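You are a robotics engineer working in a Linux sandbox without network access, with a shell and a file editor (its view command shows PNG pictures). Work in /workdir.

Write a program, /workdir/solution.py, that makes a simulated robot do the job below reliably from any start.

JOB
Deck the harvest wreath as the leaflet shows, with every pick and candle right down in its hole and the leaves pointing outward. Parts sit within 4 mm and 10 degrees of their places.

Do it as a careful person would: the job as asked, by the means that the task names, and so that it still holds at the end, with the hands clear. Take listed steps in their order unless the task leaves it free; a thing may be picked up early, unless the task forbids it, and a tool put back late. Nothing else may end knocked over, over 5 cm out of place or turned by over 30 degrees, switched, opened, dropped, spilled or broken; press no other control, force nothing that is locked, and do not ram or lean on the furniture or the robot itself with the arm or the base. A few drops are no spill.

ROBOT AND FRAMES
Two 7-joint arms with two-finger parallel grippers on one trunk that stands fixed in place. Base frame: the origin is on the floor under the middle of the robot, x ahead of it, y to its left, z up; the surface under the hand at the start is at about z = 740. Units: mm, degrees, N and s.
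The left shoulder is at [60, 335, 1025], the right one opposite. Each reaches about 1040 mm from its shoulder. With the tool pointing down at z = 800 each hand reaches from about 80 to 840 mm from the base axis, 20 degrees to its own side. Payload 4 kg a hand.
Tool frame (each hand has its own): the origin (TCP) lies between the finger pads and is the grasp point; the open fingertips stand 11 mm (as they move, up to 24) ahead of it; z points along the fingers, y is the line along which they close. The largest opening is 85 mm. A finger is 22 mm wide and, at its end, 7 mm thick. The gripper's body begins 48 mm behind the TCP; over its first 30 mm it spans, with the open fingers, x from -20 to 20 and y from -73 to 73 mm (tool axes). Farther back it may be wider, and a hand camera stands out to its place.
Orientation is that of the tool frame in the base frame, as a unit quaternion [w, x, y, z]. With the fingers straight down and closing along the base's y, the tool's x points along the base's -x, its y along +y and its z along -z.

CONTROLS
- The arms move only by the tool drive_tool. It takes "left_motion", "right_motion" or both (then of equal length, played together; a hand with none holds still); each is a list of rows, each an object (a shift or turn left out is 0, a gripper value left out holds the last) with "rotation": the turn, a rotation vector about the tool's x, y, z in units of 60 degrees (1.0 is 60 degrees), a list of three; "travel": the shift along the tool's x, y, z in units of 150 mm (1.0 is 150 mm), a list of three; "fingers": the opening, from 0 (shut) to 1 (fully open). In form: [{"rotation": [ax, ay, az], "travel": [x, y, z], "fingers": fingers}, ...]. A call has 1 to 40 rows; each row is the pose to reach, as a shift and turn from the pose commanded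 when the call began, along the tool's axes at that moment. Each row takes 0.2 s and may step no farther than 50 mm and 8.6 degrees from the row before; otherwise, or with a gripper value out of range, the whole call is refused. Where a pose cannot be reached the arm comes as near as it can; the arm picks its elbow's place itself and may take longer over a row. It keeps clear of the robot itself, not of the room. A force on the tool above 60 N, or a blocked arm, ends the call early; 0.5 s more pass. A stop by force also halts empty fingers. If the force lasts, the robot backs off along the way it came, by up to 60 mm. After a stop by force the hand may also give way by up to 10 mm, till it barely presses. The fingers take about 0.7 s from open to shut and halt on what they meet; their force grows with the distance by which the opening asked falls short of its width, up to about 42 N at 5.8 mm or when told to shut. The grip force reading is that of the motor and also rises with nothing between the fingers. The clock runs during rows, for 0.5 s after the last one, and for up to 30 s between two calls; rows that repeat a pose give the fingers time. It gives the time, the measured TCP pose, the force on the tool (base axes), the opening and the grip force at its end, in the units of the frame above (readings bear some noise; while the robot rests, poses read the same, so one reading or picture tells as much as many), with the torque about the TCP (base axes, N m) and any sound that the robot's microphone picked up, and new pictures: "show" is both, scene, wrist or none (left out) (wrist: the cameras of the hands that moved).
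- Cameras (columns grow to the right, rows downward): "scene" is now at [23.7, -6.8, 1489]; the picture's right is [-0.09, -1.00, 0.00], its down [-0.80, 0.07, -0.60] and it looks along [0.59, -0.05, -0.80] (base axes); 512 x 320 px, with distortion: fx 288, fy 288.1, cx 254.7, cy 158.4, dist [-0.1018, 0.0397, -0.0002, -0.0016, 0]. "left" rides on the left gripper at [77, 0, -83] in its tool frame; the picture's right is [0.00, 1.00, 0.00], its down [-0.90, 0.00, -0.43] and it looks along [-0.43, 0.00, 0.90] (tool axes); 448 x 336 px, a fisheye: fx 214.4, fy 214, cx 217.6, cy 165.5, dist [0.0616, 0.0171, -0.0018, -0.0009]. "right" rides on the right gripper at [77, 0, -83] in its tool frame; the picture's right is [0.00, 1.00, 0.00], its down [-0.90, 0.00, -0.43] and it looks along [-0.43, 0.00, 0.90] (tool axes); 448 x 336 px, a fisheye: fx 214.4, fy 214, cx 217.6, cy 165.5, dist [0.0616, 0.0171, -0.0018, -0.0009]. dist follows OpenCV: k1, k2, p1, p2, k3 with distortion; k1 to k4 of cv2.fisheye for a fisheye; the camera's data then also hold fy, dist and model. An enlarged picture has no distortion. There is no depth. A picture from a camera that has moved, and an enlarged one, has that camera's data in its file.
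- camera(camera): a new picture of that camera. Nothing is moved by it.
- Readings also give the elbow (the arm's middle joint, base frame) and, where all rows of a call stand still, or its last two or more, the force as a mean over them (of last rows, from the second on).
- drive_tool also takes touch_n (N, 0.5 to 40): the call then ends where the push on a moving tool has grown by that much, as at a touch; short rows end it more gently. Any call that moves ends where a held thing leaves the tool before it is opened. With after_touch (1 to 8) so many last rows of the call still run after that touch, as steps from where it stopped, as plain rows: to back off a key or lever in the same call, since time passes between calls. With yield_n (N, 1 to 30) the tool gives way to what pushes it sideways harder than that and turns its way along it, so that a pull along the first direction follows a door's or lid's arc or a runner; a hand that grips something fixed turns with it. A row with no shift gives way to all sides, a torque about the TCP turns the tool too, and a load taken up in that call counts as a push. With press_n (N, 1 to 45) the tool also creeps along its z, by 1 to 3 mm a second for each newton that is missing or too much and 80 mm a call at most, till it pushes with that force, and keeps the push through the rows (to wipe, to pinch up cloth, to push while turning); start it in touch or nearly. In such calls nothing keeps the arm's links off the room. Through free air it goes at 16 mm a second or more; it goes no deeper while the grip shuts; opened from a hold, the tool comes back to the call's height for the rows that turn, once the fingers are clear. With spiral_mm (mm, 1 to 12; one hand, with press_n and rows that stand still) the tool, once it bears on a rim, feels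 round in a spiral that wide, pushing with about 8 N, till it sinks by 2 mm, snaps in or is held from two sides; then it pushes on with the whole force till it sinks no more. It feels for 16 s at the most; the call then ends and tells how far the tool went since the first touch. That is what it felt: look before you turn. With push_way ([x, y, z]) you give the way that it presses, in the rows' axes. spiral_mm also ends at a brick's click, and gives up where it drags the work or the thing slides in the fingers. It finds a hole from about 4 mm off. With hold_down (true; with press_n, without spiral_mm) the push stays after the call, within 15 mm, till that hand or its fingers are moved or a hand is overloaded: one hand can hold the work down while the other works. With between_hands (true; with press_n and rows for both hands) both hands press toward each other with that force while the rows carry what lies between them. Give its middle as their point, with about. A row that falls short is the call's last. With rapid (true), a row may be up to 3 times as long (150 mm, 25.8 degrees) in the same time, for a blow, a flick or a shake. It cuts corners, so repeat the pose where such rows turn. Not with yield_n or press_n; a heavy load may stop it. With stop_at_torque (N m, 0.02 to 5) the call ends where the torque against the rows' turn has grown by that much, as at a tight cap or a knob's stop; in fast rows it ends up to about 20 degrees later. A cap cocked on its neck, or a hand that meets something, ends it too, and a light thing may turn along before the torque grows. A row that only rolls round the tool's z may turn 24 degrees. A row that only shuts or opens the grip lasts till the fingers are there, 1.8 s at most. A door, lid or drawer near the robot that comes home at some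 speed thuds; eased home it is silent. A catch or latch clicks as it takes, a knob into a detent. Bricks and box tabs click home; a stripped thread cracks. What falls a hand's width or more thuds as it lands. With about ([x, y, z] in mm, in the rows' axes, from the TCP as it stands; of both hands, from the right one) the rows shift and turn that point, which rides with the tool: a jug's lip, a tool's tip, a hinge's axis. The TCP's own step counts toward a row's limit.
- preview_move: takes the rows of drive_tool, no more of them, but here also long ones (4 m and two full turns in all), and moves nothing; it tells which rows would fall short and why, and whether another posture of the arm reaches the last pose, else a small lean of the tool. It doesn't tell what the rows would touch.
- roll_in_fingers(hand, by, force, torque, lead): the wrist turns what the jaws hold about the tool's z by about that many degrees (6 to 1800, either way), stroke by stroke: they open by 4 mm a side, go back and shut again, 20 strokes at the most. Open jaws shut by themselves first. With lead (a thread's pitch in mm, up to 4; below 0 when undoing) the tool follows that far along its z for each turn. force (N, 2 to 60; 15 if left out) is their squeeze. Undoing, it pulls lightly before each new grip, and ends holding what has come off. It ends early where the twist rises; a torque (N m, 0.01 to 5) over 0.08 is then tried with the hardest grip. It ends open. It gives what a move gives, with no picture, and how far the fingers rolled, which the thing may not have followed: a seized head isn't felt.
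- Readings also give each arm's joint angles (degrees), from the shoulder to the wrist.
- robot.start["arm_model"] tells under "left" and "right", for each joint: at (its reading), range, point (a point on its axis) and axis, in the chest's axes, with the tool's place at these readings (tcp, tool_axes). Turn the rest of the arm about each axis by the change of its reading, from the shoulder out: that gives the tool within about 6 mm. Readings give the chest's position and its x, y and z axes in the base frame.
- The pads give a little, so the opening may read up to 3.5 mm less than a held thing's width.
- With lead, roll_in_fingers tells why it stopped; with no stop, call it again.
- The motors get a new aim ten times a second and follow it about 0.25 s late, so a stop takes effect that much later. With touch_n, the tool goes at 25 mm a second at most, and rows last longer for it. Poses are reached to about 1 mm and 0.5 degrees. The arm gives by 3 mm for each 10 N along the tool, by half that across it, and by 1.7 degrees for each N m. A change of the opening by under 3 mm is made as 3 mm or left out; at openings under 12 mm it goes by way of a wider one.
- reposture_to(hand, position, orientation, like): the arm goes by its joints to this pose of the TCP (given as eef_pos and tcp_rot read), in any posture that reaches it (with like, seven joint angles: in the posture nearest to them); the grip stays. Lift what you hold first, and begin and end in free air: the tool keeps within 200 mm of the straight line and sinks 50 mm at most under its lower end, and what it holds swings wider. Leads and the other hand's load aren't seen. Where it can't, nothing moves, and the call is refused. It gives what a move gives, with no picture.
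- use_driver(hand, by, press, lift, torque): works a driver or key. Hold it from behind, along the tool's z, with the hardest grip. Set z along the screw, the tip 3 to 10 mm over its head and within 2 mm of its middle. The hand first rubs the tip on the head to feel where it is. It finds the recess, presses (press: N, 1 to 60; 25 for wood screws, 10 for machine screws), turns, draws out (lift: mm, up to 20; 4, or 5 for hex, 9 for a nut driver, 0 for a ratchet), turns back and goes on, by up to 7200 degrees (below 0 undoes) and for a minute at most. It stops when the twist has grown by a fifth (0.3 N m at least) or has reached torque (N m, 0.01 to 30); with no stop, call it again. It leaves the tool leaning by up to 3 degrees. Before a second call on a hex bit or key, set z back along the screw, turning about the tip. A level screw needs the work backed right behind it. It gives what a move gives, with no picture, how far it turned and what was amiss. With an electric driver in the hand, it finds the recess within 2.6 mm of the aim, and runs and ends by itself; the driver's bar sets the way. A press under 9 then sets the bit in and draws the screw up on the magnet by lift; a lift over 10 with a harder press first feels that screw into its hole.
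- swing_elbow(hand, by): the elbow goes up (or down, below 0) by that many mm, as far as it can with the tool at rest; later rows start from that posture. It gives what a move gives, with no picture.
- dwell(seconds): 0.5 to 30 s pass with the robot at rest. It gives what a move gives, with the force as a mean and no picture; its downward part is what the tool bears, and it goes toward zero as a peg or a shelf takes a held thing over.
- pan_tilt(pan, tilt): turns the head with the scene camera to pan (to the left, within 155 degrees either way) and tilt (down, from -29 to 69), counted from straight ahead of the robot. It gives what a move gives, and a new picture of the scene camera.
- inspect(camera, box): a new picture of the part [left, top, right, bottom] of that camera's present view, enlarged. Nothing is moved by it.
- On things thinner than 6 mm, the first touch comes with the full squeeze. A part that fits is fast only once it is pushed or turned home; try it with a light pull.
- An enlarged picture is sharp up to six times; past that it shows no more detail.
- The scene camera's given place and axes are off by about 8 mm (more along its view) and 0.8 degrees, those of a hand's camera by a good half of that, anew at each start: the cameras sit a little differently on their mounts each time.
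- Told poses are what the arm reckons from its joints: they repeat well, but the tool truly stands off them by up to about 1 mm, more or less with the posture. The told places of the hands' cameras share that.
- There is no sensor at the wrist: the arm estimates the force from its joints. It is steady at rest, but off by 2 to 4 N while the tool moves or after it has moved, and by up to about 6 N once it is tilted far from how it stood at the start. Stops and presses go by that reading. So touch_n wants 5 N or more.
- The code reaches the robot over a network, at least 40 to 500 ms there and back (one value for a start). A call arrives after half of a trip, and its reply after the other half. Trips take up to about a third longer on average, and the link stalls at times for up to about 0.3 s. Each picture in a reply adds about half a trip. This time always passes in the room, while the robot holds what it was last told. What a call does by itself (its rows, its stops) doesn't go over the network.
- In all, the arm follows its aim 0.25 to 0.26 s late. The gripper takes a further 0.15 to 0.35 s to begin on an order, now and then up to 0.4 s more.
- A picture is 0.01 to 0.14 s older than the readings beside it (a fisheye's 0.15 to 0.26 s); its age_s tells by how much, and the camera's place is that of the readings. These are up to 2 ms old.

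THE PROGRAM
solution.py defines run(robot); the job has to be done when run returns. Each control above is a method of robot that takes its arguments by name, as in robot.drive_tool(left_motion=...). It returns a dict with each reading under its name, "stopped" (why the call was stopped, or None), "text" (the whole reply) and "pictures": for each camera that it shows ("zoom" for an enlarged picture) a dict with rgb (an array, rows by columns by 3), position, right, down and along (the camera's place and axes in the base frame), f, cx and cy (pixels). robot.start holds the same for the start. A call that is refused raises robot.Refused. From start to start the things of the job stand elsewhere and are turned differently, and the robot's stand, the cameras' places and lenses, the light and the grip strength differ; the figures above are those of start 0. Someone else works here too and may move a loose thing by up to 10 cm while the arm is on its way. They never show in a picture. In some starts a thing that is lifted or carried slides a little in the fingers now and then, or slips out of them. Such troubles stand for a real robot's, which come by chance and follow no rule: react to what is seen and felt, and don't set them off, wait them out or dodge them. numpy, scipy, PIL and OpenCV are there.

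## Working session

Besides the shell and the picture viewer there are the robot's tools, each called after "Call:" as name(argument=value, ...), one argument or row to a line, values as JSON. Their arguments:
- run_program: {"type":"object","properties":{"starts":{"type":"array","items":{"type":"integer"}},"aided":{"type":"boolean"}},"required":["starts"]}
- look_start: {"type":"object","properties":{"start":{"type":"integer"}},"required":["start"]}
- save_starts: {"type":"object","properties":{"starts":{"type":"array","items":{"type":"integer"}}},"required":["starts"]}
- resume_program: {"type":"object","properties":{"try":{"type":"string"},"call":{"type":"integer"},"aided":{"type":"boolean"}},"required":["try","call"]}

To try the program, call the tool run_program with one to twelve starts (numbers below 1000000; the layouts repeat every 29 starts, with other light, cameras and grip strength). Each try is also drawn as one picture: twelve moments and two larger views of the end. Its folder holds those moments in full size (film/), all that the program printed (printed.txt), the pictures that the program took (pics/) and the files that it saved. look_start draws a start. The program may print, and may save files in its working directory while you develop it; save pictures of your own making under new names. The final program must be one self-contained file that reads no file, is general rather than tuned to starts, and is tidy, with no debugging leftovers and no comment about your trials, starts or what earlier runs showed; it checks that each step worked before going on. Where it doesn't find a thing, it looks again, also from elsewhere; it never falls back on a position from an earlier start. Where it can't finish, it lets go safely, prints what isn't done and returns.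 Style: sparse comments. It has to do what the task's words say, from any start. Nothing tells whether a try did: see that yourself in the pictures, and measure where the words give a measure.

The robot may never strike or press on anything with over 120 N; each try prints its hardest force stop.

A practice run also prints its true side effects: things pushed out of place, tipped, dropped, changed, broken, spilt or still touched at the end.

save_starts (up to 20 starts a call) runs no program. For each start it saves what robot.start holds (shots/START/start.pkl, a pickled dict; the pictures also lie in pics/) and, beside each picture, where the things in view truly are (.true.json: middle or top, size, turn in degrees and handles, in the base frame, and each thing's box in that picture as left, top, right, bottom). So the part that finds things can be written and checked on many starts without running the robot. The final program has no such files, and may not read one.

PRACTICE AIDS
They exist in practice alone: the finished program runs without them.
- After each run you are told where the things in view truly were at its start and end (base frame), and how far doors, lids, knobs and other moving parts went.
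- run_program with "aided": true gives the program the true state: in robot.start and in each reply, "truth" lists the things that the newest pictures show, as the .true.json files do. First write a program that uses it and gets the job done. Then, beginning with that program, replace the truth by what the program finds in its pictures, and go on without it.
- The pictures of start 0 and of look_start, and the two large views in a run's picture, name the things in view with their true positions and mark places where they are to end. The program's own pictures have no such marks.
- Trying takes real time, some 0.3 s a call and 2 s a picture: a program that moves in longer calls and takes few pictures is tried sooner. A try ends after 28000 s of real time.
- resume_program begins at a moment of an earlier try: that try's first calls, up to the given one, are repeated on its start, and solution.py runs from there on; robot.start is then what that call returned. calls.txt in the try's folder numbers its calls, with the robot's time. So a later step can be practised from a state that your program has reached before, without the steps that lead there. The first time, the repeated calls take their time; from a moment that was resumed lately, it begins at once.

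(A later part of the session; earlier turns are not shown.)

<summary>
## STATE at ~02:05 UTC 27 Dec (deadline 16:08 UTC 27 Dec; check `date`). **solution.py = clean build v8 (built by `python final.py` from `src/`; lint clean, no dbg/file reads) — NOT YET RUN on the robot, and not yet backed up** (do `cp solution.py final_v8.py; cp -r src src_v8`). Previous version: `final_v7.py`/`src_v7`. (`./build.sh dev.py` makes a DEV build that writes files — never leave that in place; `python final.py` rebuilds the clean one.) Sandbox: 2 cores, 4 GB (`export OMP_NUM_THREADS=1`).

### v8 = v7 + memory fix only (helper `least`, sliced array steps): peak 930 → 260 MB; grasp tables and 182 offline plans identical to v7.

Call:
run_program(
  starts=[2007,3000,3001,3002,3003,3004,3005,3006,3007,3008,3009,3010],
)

```text
start 2007: the program ran to its end; ended at 1064 s after 557 calls; force stops 0; side effects: none; picture: runs/046_start2007/film.png
truly, at the start (base frame, mm): vine wreath ring middle [605.0, -15.0, 762.0], turned -90.0 degrees; beeswax candle middle [645.0, 260.0, 792.0], turned -90.0 degrees; red leaf pick middle [435.0, 213.0, 749.0], turned -115.0 degrees; orange pumpkin pick middle [467.0, 159.0, 775.0], turned -25.0 degrees; pine cone pick middle [640.0, 175.0, 783.0], turned -90.0 degrees; beeswax candle middle [710.0, 260.0, 792.0], turned -90.0 degrees; yellow leaf pick middle [551.0, 281.0, 763.0], turned 116.0 degrees; white pumpkin pick middle [570.0, 175.0, 777.0], turned -90.0 degrees; pine cone pick middle [710.0, 175.0, 783.0], turned -90.0 degrees; beeswax candle middle [645.0, -290.0, 792.0], turned -90.0 degrees; red leaf pick middle [387.0, -303.0, 745.0], turned 120.0 degrees; orange pumpkin pick middle [433.0, -134.0, 766.0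], turned 152.0 degrees; pine cone pick middle [640.0, -205.0, 783.0], turned -90.0 degrees; beeswax candle middle [710.0, -290.0, 792.0], turned -90.0 degrees; yellow leaf pick middle [570.0, -308.0, 779.0], turned -180.0 degrees; white pumpkin pick middle [581.0, -186.0, 777.0], turned 168.0 degrees
truly, at the end (base frame, mm): vine wreath ring middle [605.0, -15.0, 762.0], turned -90.0 degrees; beeswax candle middle [677.0, 58.0, 797.0], turned 59.0 degrees; red leaf pick middle [493.0, 31.0, 784.0], turned 68.0 degrees; orange pumpkin pick middle [503.0, -15.0, 783.0], turned 173.0 degrees; pine cone pick middle [566.0, 80.0, 789.0], turned 20.0 degrees; beeswax candle middle [533.0, 57.0, 797.0], turned -118.0 degrees; yellow leaf pick middle [559.0, -126.0, 785.0], turned 158.0 degrees; white pumpkin pick middle [604.0, 87.0, 783.0], turned -50.0 degrees; pine cone pick middle [699.0, 24.0, 789.0], turned -119.0 degrees; beeswax candle middle [677.0, -87.0, 797.0], turned -77.0 degrees; red leaf pick middle [717.0, -60.0, 785.0], turned -111.0 degrees; orange pumpkin pick middle [707.0, -14.0, 783.0], turned -142.0 degrees; pine cone pick middle [645.0, -109.0, 789.0], turned -108.0 degrees; beeswax candle middle [533.0, -88.0, 797.0], turned -135.0 degrees; yellow leaf pick middle [651.0, 97.0, 784.0], turned -22.0 degrees; white pumpkin pick middle [606.0, -117.0, 783.0], turned 169.0 degrees
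Trying again, as the yellow leaf has moved.
The wreath is decked.

start 3000: the program ran to its end; ended at 1177 s after 638 calls; force stops 0; side effects: none; picture: runs/046_start3000/film.png
truly, at the start (base frame, mm): vine wreath ring middle [617.0, -128.0, 762.0], turned -90.0 degrees; beeswax candle middle [656.0, 147.0, 792.0], turned -90.0 degrees; red leaf pick middle [436.0, 121.0, 745.0], turned 162.0 degrees; orange pumpkin pick middle [455.0, 38.0, 766.0], turned 3.0 degrees; pine cone pick middle [651.0, 62.0, 783.0], turned -90.0 degrees; beeswax candle middle [721.0, 147.0, 792.0], turned -90.0 degrees; yellow leaf pick middle [593.0, 139.0, 760.0], turned -14.0 degrees; white pumpkin pick middle [581.0, 62.0, 777.0], turned -90.0 degrees; pine cone pick middle [721.0, 62.0, 783.0], turned -90.0 degrees; beeswax candle middle [658.0, -403.0, 792.0], turned -90.0 degrees; red leaf pick middle [513.0, -421.0, 779.0], turned -180.0 degrees; orange pumpkin pick middle [453.0, -377.0, 766.0], turned -69.0 degrees; pine cone pick middle [652.0, -318.0, 783.0], turned -90.0 degrees; beeswax candle middle [723.0, -403.0, 792.0], turned -90.0 degrees; yellow leaf pick middle [572.0, -474.0, 749.0], turned -35.0 degrees; white pumpkin pick middle [573.0, -338.0, 777.0], turned 90.0 degrees
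truly, at the end (base frame, mm): vine wreath ring middle [617.0, -128.0, 762.0], turned -90.0 degrees; beeswax candle middle [689.0, -56.0, 797.0], turned -75.0 degrees; red leaf pick middle [505.0, -82.0, 784.0], turned 67.0 degrees; orange pumpkin pick middle [514.0, -129.0, 783.0], turned -68.0 degrees; pine cone pick middle [577.0, -34.0, 789.0], turned 19.0 degrees; beeswax candle middle [544.0, -57.0, 797.0], turned -153.0 degrees; yellow leaf pick middle [570.0, -240.0, 784.0], turned 156.0 degrees; white pumpkin pick middle [616.0, -26.0, 783.0], turned 15.0 degrees; pine cone pick middle [711.0, -89.0, 789.0], turned -156.0 degrees; beeswax candle middle [544.0, -200.0, 797.0], turned -32.0 degrees; red leaf pick middle [729.0, -174.0, 784.0], turned -112.0 degrees; orange pumpkin pick middle [719.0, -127.0, 783.0], turned -12.0 degrees; pine cone pick middle [656.0, -223.0, 789.0], turned -113.0 degrees; beeswax candle middle [689.0, -200.0, 797.0], turned -119.0 degrees; yellow leaf pick middle [662.0, -16.0, 784.0], turned -20.0 degrees; white pumpkin pick middle [618.0, -230.0, 783.0], turned 102.0 degrees
The wreath is decked.

start 3001: the program ran to its end; ended at 1285 s after 584 calls; force stops 0; side effects: none; picture: runs/046_start3001/film.png
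truly, at the start (base frame, mm): vine wreath ring middle [620.0, -19.0, 762.0], turned -90.0 degrees; beeswax candle middle [661.0, 256.0, 792.0], turned -90.0 degrees; red leaf pick middle [426.0, 253.0, 745.0], turned -80.0 degrees; orange pumpkin pick middle [435.0, 152.0, 766.0], turned 168.0 degrees; pine cone pick middle [656.0, 171.0, 783.0], turned -90.0 degrees; beeswax candle middle [726.0, 256.0, 792.0], turned -90.0 degrees; yellow leaf pick middle [586.0, 274.0, 779.0], turned 0.0 degrees; white pumpkin pick middle [582.0, 126.0, 765.0], turned -171.0 degrees; pine cone pick middle [726.0, 171.0, 783.0], turned -90.0 degrees; beeswax candle middle [659.0, -294.0, 792.0], turned -90.0 degrees; red leaf pick middle [432.0, -331.0, 745.0], turned 162.0 degrees; orange pumpkin pick middle [432.0, -235.0, 766.0], turned 90.0 degrees; pine cone pick middle [654.0, -209.0, 783.0], turned -90.0 degrees; beeswax candle middle [724.0, -294.0, 792.0], turned -90.0 degrees; yellow leaf pick middle [572.0, -404.0, 745.0], turned -161.0 degrees; white pumpkin pick middle [572.0, -252.0, 775.0], turned 178.0 degrees
truly, at the end (base frame, mm): vine wreath ring middle [620.0, -19.0, 762.0], turned -90.0 degrees; beeswax candle middle [549.0, 53.0, 797.0], turned -34.0 degrees; red leaf pick middle [508.0, 27.0, 784.0], turned 69.0 degrees; orange pumpkin pick middle [518.0, -19.0, 783.0], turned -162.0 degrees; pine cone pick middle [714.0, 19.0, 789.0], turned 177.0 degrees; beeswax candle middle [693.0, 52.0, 797.0], turned -110.0 degrees; yellow leaf pick middle [667.0, 92.0, 785.0], turned -26.0 degrees; white pumpkin pick middle [620.0, 83.0, 783.0], turned -162.0 degrees; pine cone pick middle [582.0, 76.0, 789.0], turned -76.0 degrees; beeswax candle middle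 [692.0, -91.0, 797.0], turned -86.0 degrees; red leaf pick middle [732.0, -65.0, 784.0], turned -110.0 degrees; orange pumpkin pick middle [722.0, -19.0, 783.0], turned 129.0 degrees; pine cone pick middle [526.0, -57.0, 789.0], turned -40.0 degrees; beeswax candle middle [547.0, -90.0, 797.0], turned -34.0 degrees; yellow leaf pick middle [573.0, -130.0, 784.0], turned 157.0 degrees; white pumpkin pick middle [620.0, -121.0, 783.0], turned -82.0 degrees
Trying again, as the white pumpkin has moved.
The wreath is decked.

start 3002: the program ran to its end; ended at 1215 s after 628 calls; force stops 0; side effects: none; picture: runs/046_start3002/film.png
truly, at the start (base frame, mm): vine wreath ring middle [605.0, -15.0, 762.0], turned -90.0 degrees; beeswax candle middle [645.0, 260.0, 792.0], turned -90.0 degrees; red leaf pick middle [457.0, 257.0, 758.0], turned -102.0 degrees; orange pumpkin pick middle [410.0, 157.0, 766.0], turned -160.0 degrees; pine cone pick middle [640.0, 175.0, 783.0], turned -90.0 degrees; beeswax candle middle [710.0, 260.0, 792.0], turned -90.0 degrees; yellow leaf pick middle [570.0, 278.0, 779.0], turned 0.0 degrees; white pumpkin pick middle [570.0, 175.0, 777.0], turned -90.0 degrees; pine cone pick middle [710.0, 175.0, 783.0], turned -90.0 degrees; beeswax candle middle [645.0, -290.0, 792.0], turned -90.0 degrees; red leaf pick middle [448.0, -347.0, 748.0], turned -107.0 degrees; orange pumpkin pick middle [404.0, -185.0, 766.0], turned 7.0 degrees; pine cone pick middle [640.0, -205.0, 783.0], turned -90.0 degrees; beeswax candle middle [710.0, -290.0, 792.0], turned -90.0 degrees; yellow leaf pick middle [594.0, -350.0, 754.0], turned -97.0 degrees; white pumpkin pick middle [570.0, -205.0, 777.0], turned -90.0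 degrees
truly, at the end (base frame, mm): vine wreath ring middle [605.0, -15.0, 762.0], turned -90.0 degrees; beeswax candle middle [533.0, 57.0, 797.0], turned -63.0 degrees; red leaf pick middle [717.0, -61.0, 784.0], turned -113.0 degrees; orange pumpkin pick middle [503.0, -15.0, 783.0], turned -57.0 degrees; pine cone pick middle [566.0, 79.0, 789.0], turned 133.0 degrees; beeswax candle middle [677.0, 58.0, 797.0], turned 95.0 degrees; yellow leaf pick middle [559.0, -127.0, 784.0], turned 158.0 degrees; white pumpkin pick middle [605.0, 87.0, 783.0], turned -87.0 degrees; pine cone pick middle [699.0, 24.0, 789.0], turned -134.0 degrees; beeswax candle middle [533.0, -87.0, 797.0], turned -18.0 degrees; red leaf pick middle [494.0, 31.0, 785.0], turned 67.0 degrees; orange pumpkin pick middle [707.0, -15.0, 783.0], turned -33.0 degrees; pine cone pick middle [511.0, -54.0, 789.0], turned -174.0 degrees; beeswax candle middle [678.0, -87.0, 797.0], turned -32.0 degrees; yellow leaf pick middle [651.0, 97.0, 784.0], turned -23.0 degrees; white pumpkin pick middle [606.0, -117.0, 783.0], turned -142.0 degrees
Trying again, as the orange pumpkin slipped.
Trying again, as the orange pumpkin slipped.
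The wreath is decked.

start 3003: the program ran to its end; ended at 1167 s after 567 calls; force stops 0; side effects: none; picture: runs/046_start3003/film.png
truly, at the start (base frame, mm): vine wreath ring middle [605.0, -15.0, 762.0], turned -90.0 degrees; beeswax candle middle [645.0, 260.0, 792.0], turned -90.0 degrees; red leaf pick middle [457.0, 273.0, 758.0], turned -85.0 degrees; orange pumpkin pick middle [442.0, 205.0, 766.0], turned 157.0 degrees; pine cone pick middle [640.0, 175.0, 783.0], turned -90.0 degrees; beeswax candle middle [710.0, 260.0, 792.0], turned -90.0 degrees; yellow leaf pick middle [567.0, 314.0, 750.0], turned 21.0 degrees; white pumpkin pick middle [570.0, 201.0, 775.0], turned 47.0 degrees; pine cone pick middle [710.0, 175.0, 783.0], turned -90.0 degrees; beeswax candle middle [645.0, -290.0, 792.0], turned -90.0 degrees; red leaf pick middle [431.0, -290.0, 745.0], turned -32.0 degrees; orange pumpkin pick middle [404.0, -216.0, 766.0], turned -132.0 degrees; pine cone pick middle [640.0, -205.0, 783.0], turned -90.0 degrees; beeswax candle middle [710.0, -290.0, 792.0], turned -90.0 degrees; yellow leaf pick middle [488.0, -372.0, 748.0], turned 58.0 degrees; white pumpkin pick middle [548.0, -271.0, 777.0], turned -136.0 degrees
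truly, at the end (base frame, mm): vine wreath ring middle [605.0, -15.0, 762.0], turned -90.0 degrees; beeswax candle middle [677.0, 58.0, 797.0], turned -36.0 degrees; red leaf pick middle [493.0, 32.0, 784.0], turned 67.0 degrees; orange pumpkin pick middle [503.0, -15.0, 783.0], turned -138.0 degrees; pine cone pick middle [699.0, 24.0, 789.0], turned -87.0 degrees; beeswax candle middle [532.0, 57.0, 797.0], turned -163.0 degrees; yellow leaf pick middle [651.0, 97.0, 785.0], turned -22.0 degrees; white pumpkin pick middle [605.0, 87.0, 783.0], turned 142.0 degrees; pine cone pick middle [566.0, 79.0, 789.0], turned 25.0 degrees; beeswax candle middle [678.0, -87.0, 797.0], turned -86.0 degrees; red leaf pick middle [717.0, -60.0, 784.0], turned -110.0 degrees; orange pumpkin pick middle [707.0, -14.0, 783.0], turned -58.0 degrees; pine cone pick middle [644.0, -109.0, 789.0], turned -88.0 degrees; beeswax candle middle [532.0, -87.0, 797.0], turned 128.0 degrees; yellow leaf pick middle [559.0, -127.0, 784.0], turned 159.0 degrees; white pumpkin pick middle [606.0, -117.0, 783.0], turned 164.0 degrees
Trying again, as the red leaf has moved.
Trying again, as the left arm has no clear way.
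Trying again, as the left arm has no clear way.
The wreath is decked.

start 3004: the program ran to its end; ended at 1034 s after 524 calls; force stops 0; side effects: none; picture: runs/046_start3004/film.png
truly, at the start (base frame, mm): vine wreath ring middle [607.0, -21.0, 762.0], turned -90.0 degrees; beeswax candle middle [646.0, 254.0, 792.0], turned -90.0 degrees; red leaf pick middle [495.0, 250.0, 763.0], turned -98.0 degrees; orange pumpkin pick middle [450.0, 182.0, 766.0], turned -99.0 degrees; pine cone pick middle [641.0, 169.0, 783.0], turned -90.0 degrees; beeswax candle middle [711.0, 254.0, 792.0], turned -90.0 degrees; yellow leaf pick middle [591.0, 234.0, 754.0], turned -70.0 degrees; white pumpkin pick middle [571.0, 168.0, 777.0], turned -90.0 degrees; pine cone pick middle [711.0, 169.0, 783.0], turned -90.0 degrees; beeswax candle middle [648.0, -296.0, 792.0], turned -90.0 degrees; red leaf pick middle [500.0, -337.0, 754.0], turned -121.0 degrees; orange pumpkin pick middle [477.0, -246.0, 775.0], turned -168.0 degrees; pine cone pick middle [643.0, -211.0, 783.0], turned -90.0 degrees; beeswax candle middle [713.0, -296.0, 792.0], turned -90.0 degrees; yellow leaf pick middle [573.0, -314.0, 779.0], turned -180.0 degrees; white pumpkin pick middle [573.0, -212.0, 777.0], turned -90.0 degrees
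truly, at the end (base frame, mm): vine wreath ring middle [629.0, 16.0, 762.0], turned -90.0 degrees; beeswax candle middle [556.0, 88.0, 797.0], turned -133.0 degrees; red leaf pick middle [517.0, 60.0, 785.0], turned 74.0 degrees; orange pumpkin pick middle [527.0, 15.0, 783.0], turned -8.0 degrees; pine cone pick middle [590.0, 110.0, 789.0], turned 22.0 degrees; beeswax candle middle [701.0, 88.0, 797.0], turned -129.0 degrees; yellow leaf pick middle [583.0, -95.0, 785.0], turned 157.0 degrees; white pumpkin pick middle [628.0, 118.0, 783.0], turned -2.0 degrees; pine cone pick middle [723.0, 55.0, 789.0], turned -158.0 degrees; beeswax candle middle [557.0, -57.0, 797.0], turned -143.0 degrees; red leaf pick middle [739.0, -29.0, 785.0], turned -112.0 degrees; orange pumpkin pick middle [731.0, 17.0, 783.0], turned -159.0 degrees; pine cone pick middle [669.0, -78.0, 789.0], turned -110.0 degrees; beeswax candle middle [701.0, -55.0, 797.0], turned -75.0 degrees; yellow leaf pick middle [675.0, 127.0, 785.0], turned -22.0 degrees; white pumpkin pick middle [630.0, -86.0, 783.0], turned -168.0 degrees
Trying again, as the orange pumpkin slipped.
The wreath is decked.

start 3005: the program ran to its end; ended at 1193 s after 566 calls; force stops 0; side effects: none; picture: runs/046_start3005/film.png
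truly, at the start (base frame, mm): vine wreath ring middle [663.0, 69.0, 762.0], turned -91.0 degrees; beeswax candle middle [708.0, 344.0, 792.0], turned -91.0 degrees; red leaf pick middle [514.0, 350.0, 749.0], turned -43.0 degrees; orange pumpkin pick middle [567.0, 303.0, 764.0], turned 6.0 degrees; pine cone pick middle [701.0, 259.0, 783.0], turned -91.0 degrees; beeswax candle middle [773.0, 343.0, 792.0], turned -91.0 degrees; yellow leaf pick middle [633.0, 363.0, 779.0], turned -1.0 degrees; white pumpkin pick middle [631.0, 260.0, 777.0], turned -91.0 degrees; pine cone pick middle [771.0, 258.0, 783.0], turned -91.0 degrees; beeswax candle middle [698.0, -206.0, 792.0], turned -91.0 degrees; red leaf pick middle [471.0, -290.0, 745.0], turned 102.0 degrees; orange pumpkin pick middle [484.0, -120.0, 766.0], turned -1.0 degrees; pine cone pick middle [695.0, -121.0, 783.0], turned -91.0 degrees; beeswax candle middle [763.0, -207.0, 792.0], turned -91.0 degrees; yellow leaf pick middle [623.0, -223.0, 779.0], turned 179.0 degrees; white pumpkin pick middle [602.0, -93.0, 775.0], turned 2.0 degrees
truly, at the end (base frame, mm): vine wreath ring middle [663.0, 69.0, 762.0], turned -91.0 degrees; beeswax candle middle [593.0, 143.0, 797.0], turned -111.0 degrees; red leaf pick middle [773.0, 21.0, 785.0], turned -114.0 degrees; orange pumpkin pick middle [765.0, 68.0, 783.0], turned -163.0 degrees; pine cone pick middle [568.0, 31.0, 789.0], turned 130.0 degrees; beeswax candle middle [737.0, 140.0, 797.0], turned -113.0 degrees; yellow leaf pick middle [615.0, -41.0, 784.0], turned 157.0 degrees; white pumpkin pick middle [664.0, 172.0, 783.0], turned -165.0 degrees; pine cone pick middle [626.0, 164.0, 789.0], turned -35.0 degrees; beeswax candle middle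 [734.0, -4.0, 797.0], turned -75.0 degrees; red leaf pick middle [552.0, 117.0, 784.0], turned 67.0 degrees; orange pumpkin pick middle [561.0, 71.0, 783.0], turned 30.0 degrees; pine cone pick middle [758.0, 107.0, 789.0], turned -105.0 degrees; beeswax candle middle [590.0, -1.0, 797.0], turned -23.0 degrees; yellow leaf pick middle [711.0, 179.0, 785.0], turned -24.0 degrees; white pumpkin pick middle [662.0, -33.0, 783.0], turned 93.0 degrees
The wreath is decked.

start 3006: the program ran to its end; ended at 1347 s after 621 calls; force stops 0; side effects: none; picture: runs/046_start3006/film.png
truly, at the start (base frame, mm): vine wreath ring middle [705.0, -65.0, 762.0], turned -90.0 degrees; beeswax candle middle [745.0, 210.0, 792.0], turned -90.0 degrees; red leaf pick middle [481.0, 216.0, 745.0], turned 126.0 degrees; orange pumpkin pick middle [538.0, 119.0, 766.0], turned -109.0 degrees; pine cone pick middle [740.0, 125.0, 783.0], turned -90.0 degrees; beeswax candle middle [810.0, 210.0, 792.0], turned -90.0 degrees; yellow leaf pick middle [670.0, 228.0, 779.0], turned 0.0 degrees; white pumpkin pick middle [667.0, 146.0, 776.0], turned -119.0 degrees; pine cone pick middle [810.0, 125.0, 783.0], turned -90.0 degrees; beeswax candle middle [745.0, -340.0, 792.0], turned -90.0 degrees; red leaf pick middle [587.0, -367.0, 763.0], turned -23.0 degrees; orange pumpkin pick middle [604.0, -284.0, 775.0], turned 58.0 degrees; pine cone pick middle [740.0, -255.0, 783.0], turned -90.0 degrees; beeswax candle middle [810.0, -340.0, 792.0], turned -90.0 degrees; yellow leaf pick middle [692.0, -393.0, 754.0], turned -80.0 degrees; white pumpkin pick middle [670.0, -255.0, 777.0], turned -90.0 degrees
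truly, at the end (base frame, mm): vine wreath ring middle [705.0, -65.0, 762.0], turned -90.0 degrees; beeswax candle middle [633.0, 8.0, 797.0], turned -46.0 degrees; red leaf pick middle [817.0, -111.0, 784.0], turned -112.0 degrees; orange pumpkin pick middle [603.0, -65.0, 783.0], turned -12.0 degrees; pine cone pick middle [666.0, 29.0, 789.0], turned -53.0 degrees; beeswax candle middle [777.0, 7.0, 797.0], turned -103.0 degrees; yellow leaf pick middle [750.0, 47.0, 784.0], turned -19.0 degrees; white pumpkin pick middle [705.0, 38.0, 783.0], turned -120.0 degrees; pine cone pick middle [799.0, -25.0, 789.0], turned -134.0 degrees; beeswax candle middle [633.0, -137.0, 797.0], turned -114.0 degrees; red leaf pick middle [593.0, -19.0, 784.0], turned 68.0 degrees; orange pumpkin pick middle [807.0, -64.0, 783.0], turned 30.0 degrees; pine cone pick middle [744.0, -159.0, 789.0], turned -99.0 degrees; beeswax candle middle [778.0, -137.0, 797.0], turned -73.0 degrees; yellow leaf pick middle [658.0, -176.0, 784.0], turned 156.0 degrees; white pumpkin pick middle [706.0, -167.0, 783.0], turned -78.0 degrees
Trying again, as the yellow leaf slipped.
The wreath is decked.

start 3007: the program ran to its end; ended at 1068 s after 573 calls; force stops 0; side effects: none; picture: runs/046_start3007/film.png
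truly, at the start (base frame, mm): vine wreath ring middle [702.0, -24.0, 762.0], turned -89.0 degrees; beeswax candle middle [738.0, 252.0, 792.0], turned -89.0 degrees; red leaf pick middle [569.0, 233.0, 754.0], turned 173.0 degrees; orange pumpkin pick middle [561.0, 133.0, 762.0], turned -66.0 degrees; pine cone pick middle [735.0, 167.0, 783.0], turned -89.0 degrees; beeswax candle middle [803.0, 253.0, 792.0], turned -89.0 degrees; yellow leaf pick middle [663.0, 268.0, 779.0], turned 1.0 degrees; white pumpkin pick middle [665.0, 166.0, 777.0], turned -89.0 degrees; pine cone pick middle [804.0, 168.0, 783.0], turned -89.0 degrees; beeswax candle middle [747.0, -298.0, 792.0], turned -89.0 degrees; red leaf pick middle [585.0, -359.0, 749.0], turned -86.0 degrees; orange pumpkin pick middle [541.0, -276.0, 766.0], turned 168.0 degrees; pine cone pick middle [740.0, -213.0, 783.0], turned -89.0 degrees; beeswax candle middle [812.0, -297.0, 792.0], turned -89.0 degrees; yellow leaf pick middle [672.0, -317.0, 779.0], turned -179.0 degrees; white pumpkin pick middle [676.0, -188.0, 775.0], turned -98.0 degrees
truly, at the end (base frame, mm): vine wreath ring middle [702.0, -24.0, 762.0], turned -89.0 degrees; beeswax candle middle [629.0, 47.0, 797.0], turned -70.0 degrees; red leaf pick middle [591.0, 20.0, 785.0], turned 70.0 degrees; orange pumpkin pick middle [805.0, -22.0, 783.0], turned -35.0 degrees; pine cone pick middle [662.0, 70.0, 789.0], turned -84.0 degrees; beeswax candle middle [774.0, 50.0, 797.0], turned -105.0 degrees; yellow leaf pick middle [747.0, 88.0, 784.0], turned -22.0 degrees; white pumpkin pick middle [701.0, 78.0, 783.0], turned 148.0 degrees; pine cone pick middle [796.0, 16.0, 789.0], turned -124.0 degrees; beeswax candle middle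 [632.0, -97.0, 797.0], turned -125.0 degrees; red leaf pick middle [815.0, -69.0, 784.0], turned -113.0 degrees; orange pumpkin pick middle [600.0, -26.0, 783.0], turned -124.0 degrees; pine cone pick middle [743.0, -118.0, 789.0], turned -89.0 degrees; beeswax candle middle [776.0, -95.0, 797.0], turned -74.0 degrees; yellow leaf pick middle [657.0, -136.0, 784.0], turned 157.0 degrees; white pumpkin pick middle [704.0, -126.0, 783.0], turned -161.0 degrees
The wreath is decked.

start 3008: the program ran to its end; ended at 938 s after 488 calls; force stops 0; side effects: none; picture: runs/046_start3008/film.png
truly, at the start (base frame, mm): vine wreath ring middle [705.0, -15.0, 762.0], turned -90.0 degrees; beeswax candle middle [745.0, 260.0, 792.0], turned -90.0 degrees; red leaf pick middle [575.0, 246.0, 760.0], turned -65.0 degrees; orange pumpkin pick middle [524.0, 168.0, 766.0], turned 136.0 degrees; pine cone pick middle [740.0, 175.0, 783.0], turned -90.0 degrees; beeswax candle middle [810.0, 260.0, 792.0], turned -90.0 degrees; yellow leaf pick middle [661.0, 281.0, 763.0], turned 124.0 degrees; white pumpkin pick middle [670.0, 175.0, 777.0], turned -90.0 degrees; pine cone pick middle [810.0, 175.0, 783.0], turned -90.0 degrees; beeswax candle middle [745.0, -290.0, 792.0], turned -90.0 degrees; red leaf pick middle [635.0, -299.0, 763.0], turned -42.0 degrees; orange pumpkin pick middle [550.0, -225.0, 766.0], turned 163.0 degrees; pine cone pick middle [740.0, -205.0, 783.0], turned -90.0 degrees; beeswax candle middle [810.0, -290.0, 792.0], turned -90.0 degrees; yellow leaf pick middle [653.0, -385.0, 745.0], turned 64.0 degrees; white pumpkin pick middle [670.0, -205.0, 777.0], turned -90.0 degrees
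truly, at the end (base frame, mm): vine wreath ring middle [705.0, -15.0, 762.0], turned -90.0 degrees; beeswax candle middle [633.0, 57.0, 797.0], turned 166.0 degrees; red leaf pick middle [594.0, 30.0, 785.0], turned 70.0 degrees; orange pumpkin pick middle [603.0, -16.0, 783.0], turned -139.0 degrees; pine cone pick middle [666.0, 79.0, 789.0], turned -41.0 degrees; beeswax candle middle [778.0, 57.0, 797.0], turned -112.0 degrees; yellow leaf pick middle [660.0, -127.0, 785.0], turned 159.0 degrees; white pumpkin pick middle [705.0, 87.0, 783.0], turned -92.0 degrees; pine cone pick middle [799.0, 24.0, 789.0], turned -133.0 degrees; beeswax candle middle [633.0, -87.0, 797.0], turned -12.0 degrees; red leaf pick middle [816.0, -61.0, 785.0], turned -113.0 degrees; orange pumpkin pick middle [807.0, -14.0, 783.0], turned 46.0 degrees; pine cone pick middle [744.0, -109.0, 789.0], turned -83.0 degrees; beeswax candle middle [778.0, -88.0, 797.0], turned -72.0 degrees; yellow leaf pick middle [751.0, 96.0, 785.0], turned -23.0 degrees; white pumpkin pick middle [705.0, -117.0, 783.0], turned -64.0 degrees
The wreath is decked.

start 3009: the program ran to its end; ended at 1253 s after 556 calls; force stops 0; side effects: none; picture: runs/046_start3009/film.png
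truly, at the start (base frame, mm): vine wreath ring middle [605.0, -115.0, 762.0], turned -90.0 degrees; beeswax candle middle [645.0, 160.0, 792.0], turned -90.0 degrees; red leaf pick middle [457.0, 169.0, 749.0], turned -29.0 degrees; orange pumpkin pick middle [467.0, 59.0, 765.0], turned 167.0 degrees; pine cone pick middle [640.0, 75.0, 783.0], turned -90.0 degrees; beeswax candle middle [710.0, 160.0, 792.0], turned -90.0 degrees; yellow leaf pick middle [560.0, 144.0, 763.0], turned 72.0 degrees; white pumpkin pick middle [570.0, 75.0, 777.0], turned -90.0 degrees; pine cone pick middle [710.0, 75.0, 783.0], turned -90.0 degrees; beeswax candle middle [645.0, -390.0, 792.0], turned -90.0 degrees; red leaf pick middle [441.0, -422.0, 755.0], turned -145.0 degrees; orange pumpkin pick middle [416.0, -230.0, 766.0], turned -72.0 degrees; pine cone pick middle [640.0, -305.0, 783.0], turned -90.0 degrees; beeswax candle middle [710.0, -390.0, 792.0], turned -90.0 degrees; yellow leaf pick middle [551.0, -443.0, 750.0], turned -167.0 degrees; white pumpkin pick middle [570.0, -305.0, 777.0], turned -90.0 degrees
truly, at the end (base frame, mm): vine wreath ring middle [605.0, -115.0, 762.0], turned -90.0 degrees; beeswax candle middle [677.0, -43.0, 797.0], turned -172.0 degrees; red leaf pick middle [494.0, -69.0, 785.0], turned 68.0 degrees; orange pumpkin pick middle [503.0, -116.0, 783.0], turned 87.0 degrees; pine cone pick middle [566.0, -21.0, 789.0], turned 125.0 degrees; beeswax candle middle [532.0, -43.0, 797.0], turned -179.0 degrees; yellow leaf pick middle [560.0, -227.0, 784.0], turned 159.0 degrees; white pumpkin pick middle [605.0, -13.0, 783.0], turned 31.0 degrees; pine cone pick middle [699.0, -76.0, 789.0], turned -158.0 degrees; beeswax candle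 middle [677.0, -187.0, 797.0], turned -6.0 degrees; red leaf pick middle [717.0, -161.0, 784.0], turned -112.0 degrees; orange pumpkin pick middle [707.0, -114.0, 783.0], turned 169.0 degrees; pine cone pick middle [511.0, -154.0, 789.0], turned 115.0 degrees; beeswax candle middle [533.0, -187.0, 797.0], turned -8.0 degrees; yellow leaf pick middle [652.0, -3.0, 784.0], turned -24.0 degrees; white pumpkin pick middle [606.0, -217.0, 783.0], turned -165.0 degrees
The wreath is decked.

start 3010: the program ran to its end; ended at 1083 s after 528 calls; force stops 0; side effects: none; picture: runs/046_start3010/film.png
truly, at the start (base frame, mm): vine wreath ring middle [672.0, -32.0, 762.0], turned 179.0 degrees; beeswax candle middle [695.0, 260.0, 792.0], turned -90.0 degrees; red leaf pick middle [456.0, 290.0, 745.0], turned 36.0 degrees; orange pumpkin pick middle [560.0, 194.0, 777.0], turned 173.0 degrees; pine cone pick middle [690.0, 175.0, 783.0], turned -90.0 degrees; beeswax candle middle [760.0, 260.0, 792.0], turned -90.0 degrees; yellow leaf pick middle [620.0, 278.0, 779.0], turned 0.0 degrees; white pumpkin pick middle [620.0, 175.0, 777.0], turned -90.0 degrees; pine cone pick middle [760.0, 175.0, 783.0], turned -90.0 degrees; beeswax candle middle [695.0, -290.0, 792.0], turned -90.0 degrees; red leaf pick middle [525.0, -347.0, 749.0], turned 17.0 degrees; orange pumpkin pick middle [521.0, -230.0, 775.0], turned -51.0 degrees; pine cone pick middle [690.0, -205.0, 783.0], turned -90.0 degrees; beeswax candle middle [760.0, -290.0, 792.0], turned -90.0 degrees; yellow leaf pick middle [635.0, -392.0, 745.0], turned -118.0 degrees; white pumpkin pick middle [620.0, -205.0, 777.0], turned -90.0 degrees
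truly, at the end (base frame, mm): vine wreath ring middle [672.0, -32.0, 762.0], turned 179.0 degrees; beeswax candle middle [602.0, 42.0, 797.0], turned 39.0 degrees; red leaf pick middle [783.0, -80.0, 785.0], turned -114.0 degrees; orange pumpkin pick middle [570.0, -30.0, 783.0], turned 76.0 degrees; pine cone pick middle [635.0, 63.0, 789.0], turned 17.0 degrees; beeswax candle middle [746.0, 39.0, 797.0], turned -126.0 degrees; yellow leaf pick middle [722.0, 78.0, 784.0], turned -27.0 degrees; white pumpkin pick middle [674.0, 71.0, 783.0], turned -122.0 degrees; pine cone pick middle [767.0, 5.0, 789.0], turned -93.0 degrees; beeswax candle middle [598.0, -102.0, 797.0], turned -25.0 degrees; red leaf pick middle [561.0, 17.0, 784.0], turned 67.0 degrees; orange pumpkin pick middle [774.0, -33.0, 783.0], turned -99.0 degrees; pine cone pick middle [577.0, -69.0, 789.0], turned -165.0 degrees; beeswax candle middle [743.0, -105.0, 797.0], turned -63.0 degrees; yellow leaf pick middle [624.0, -143.0, 784.0], turned 157.0 degrees; white pumpkin pick middle [670.0, -134.0, 783.0], turned -4.0 degrees
The wreath is decked.
```

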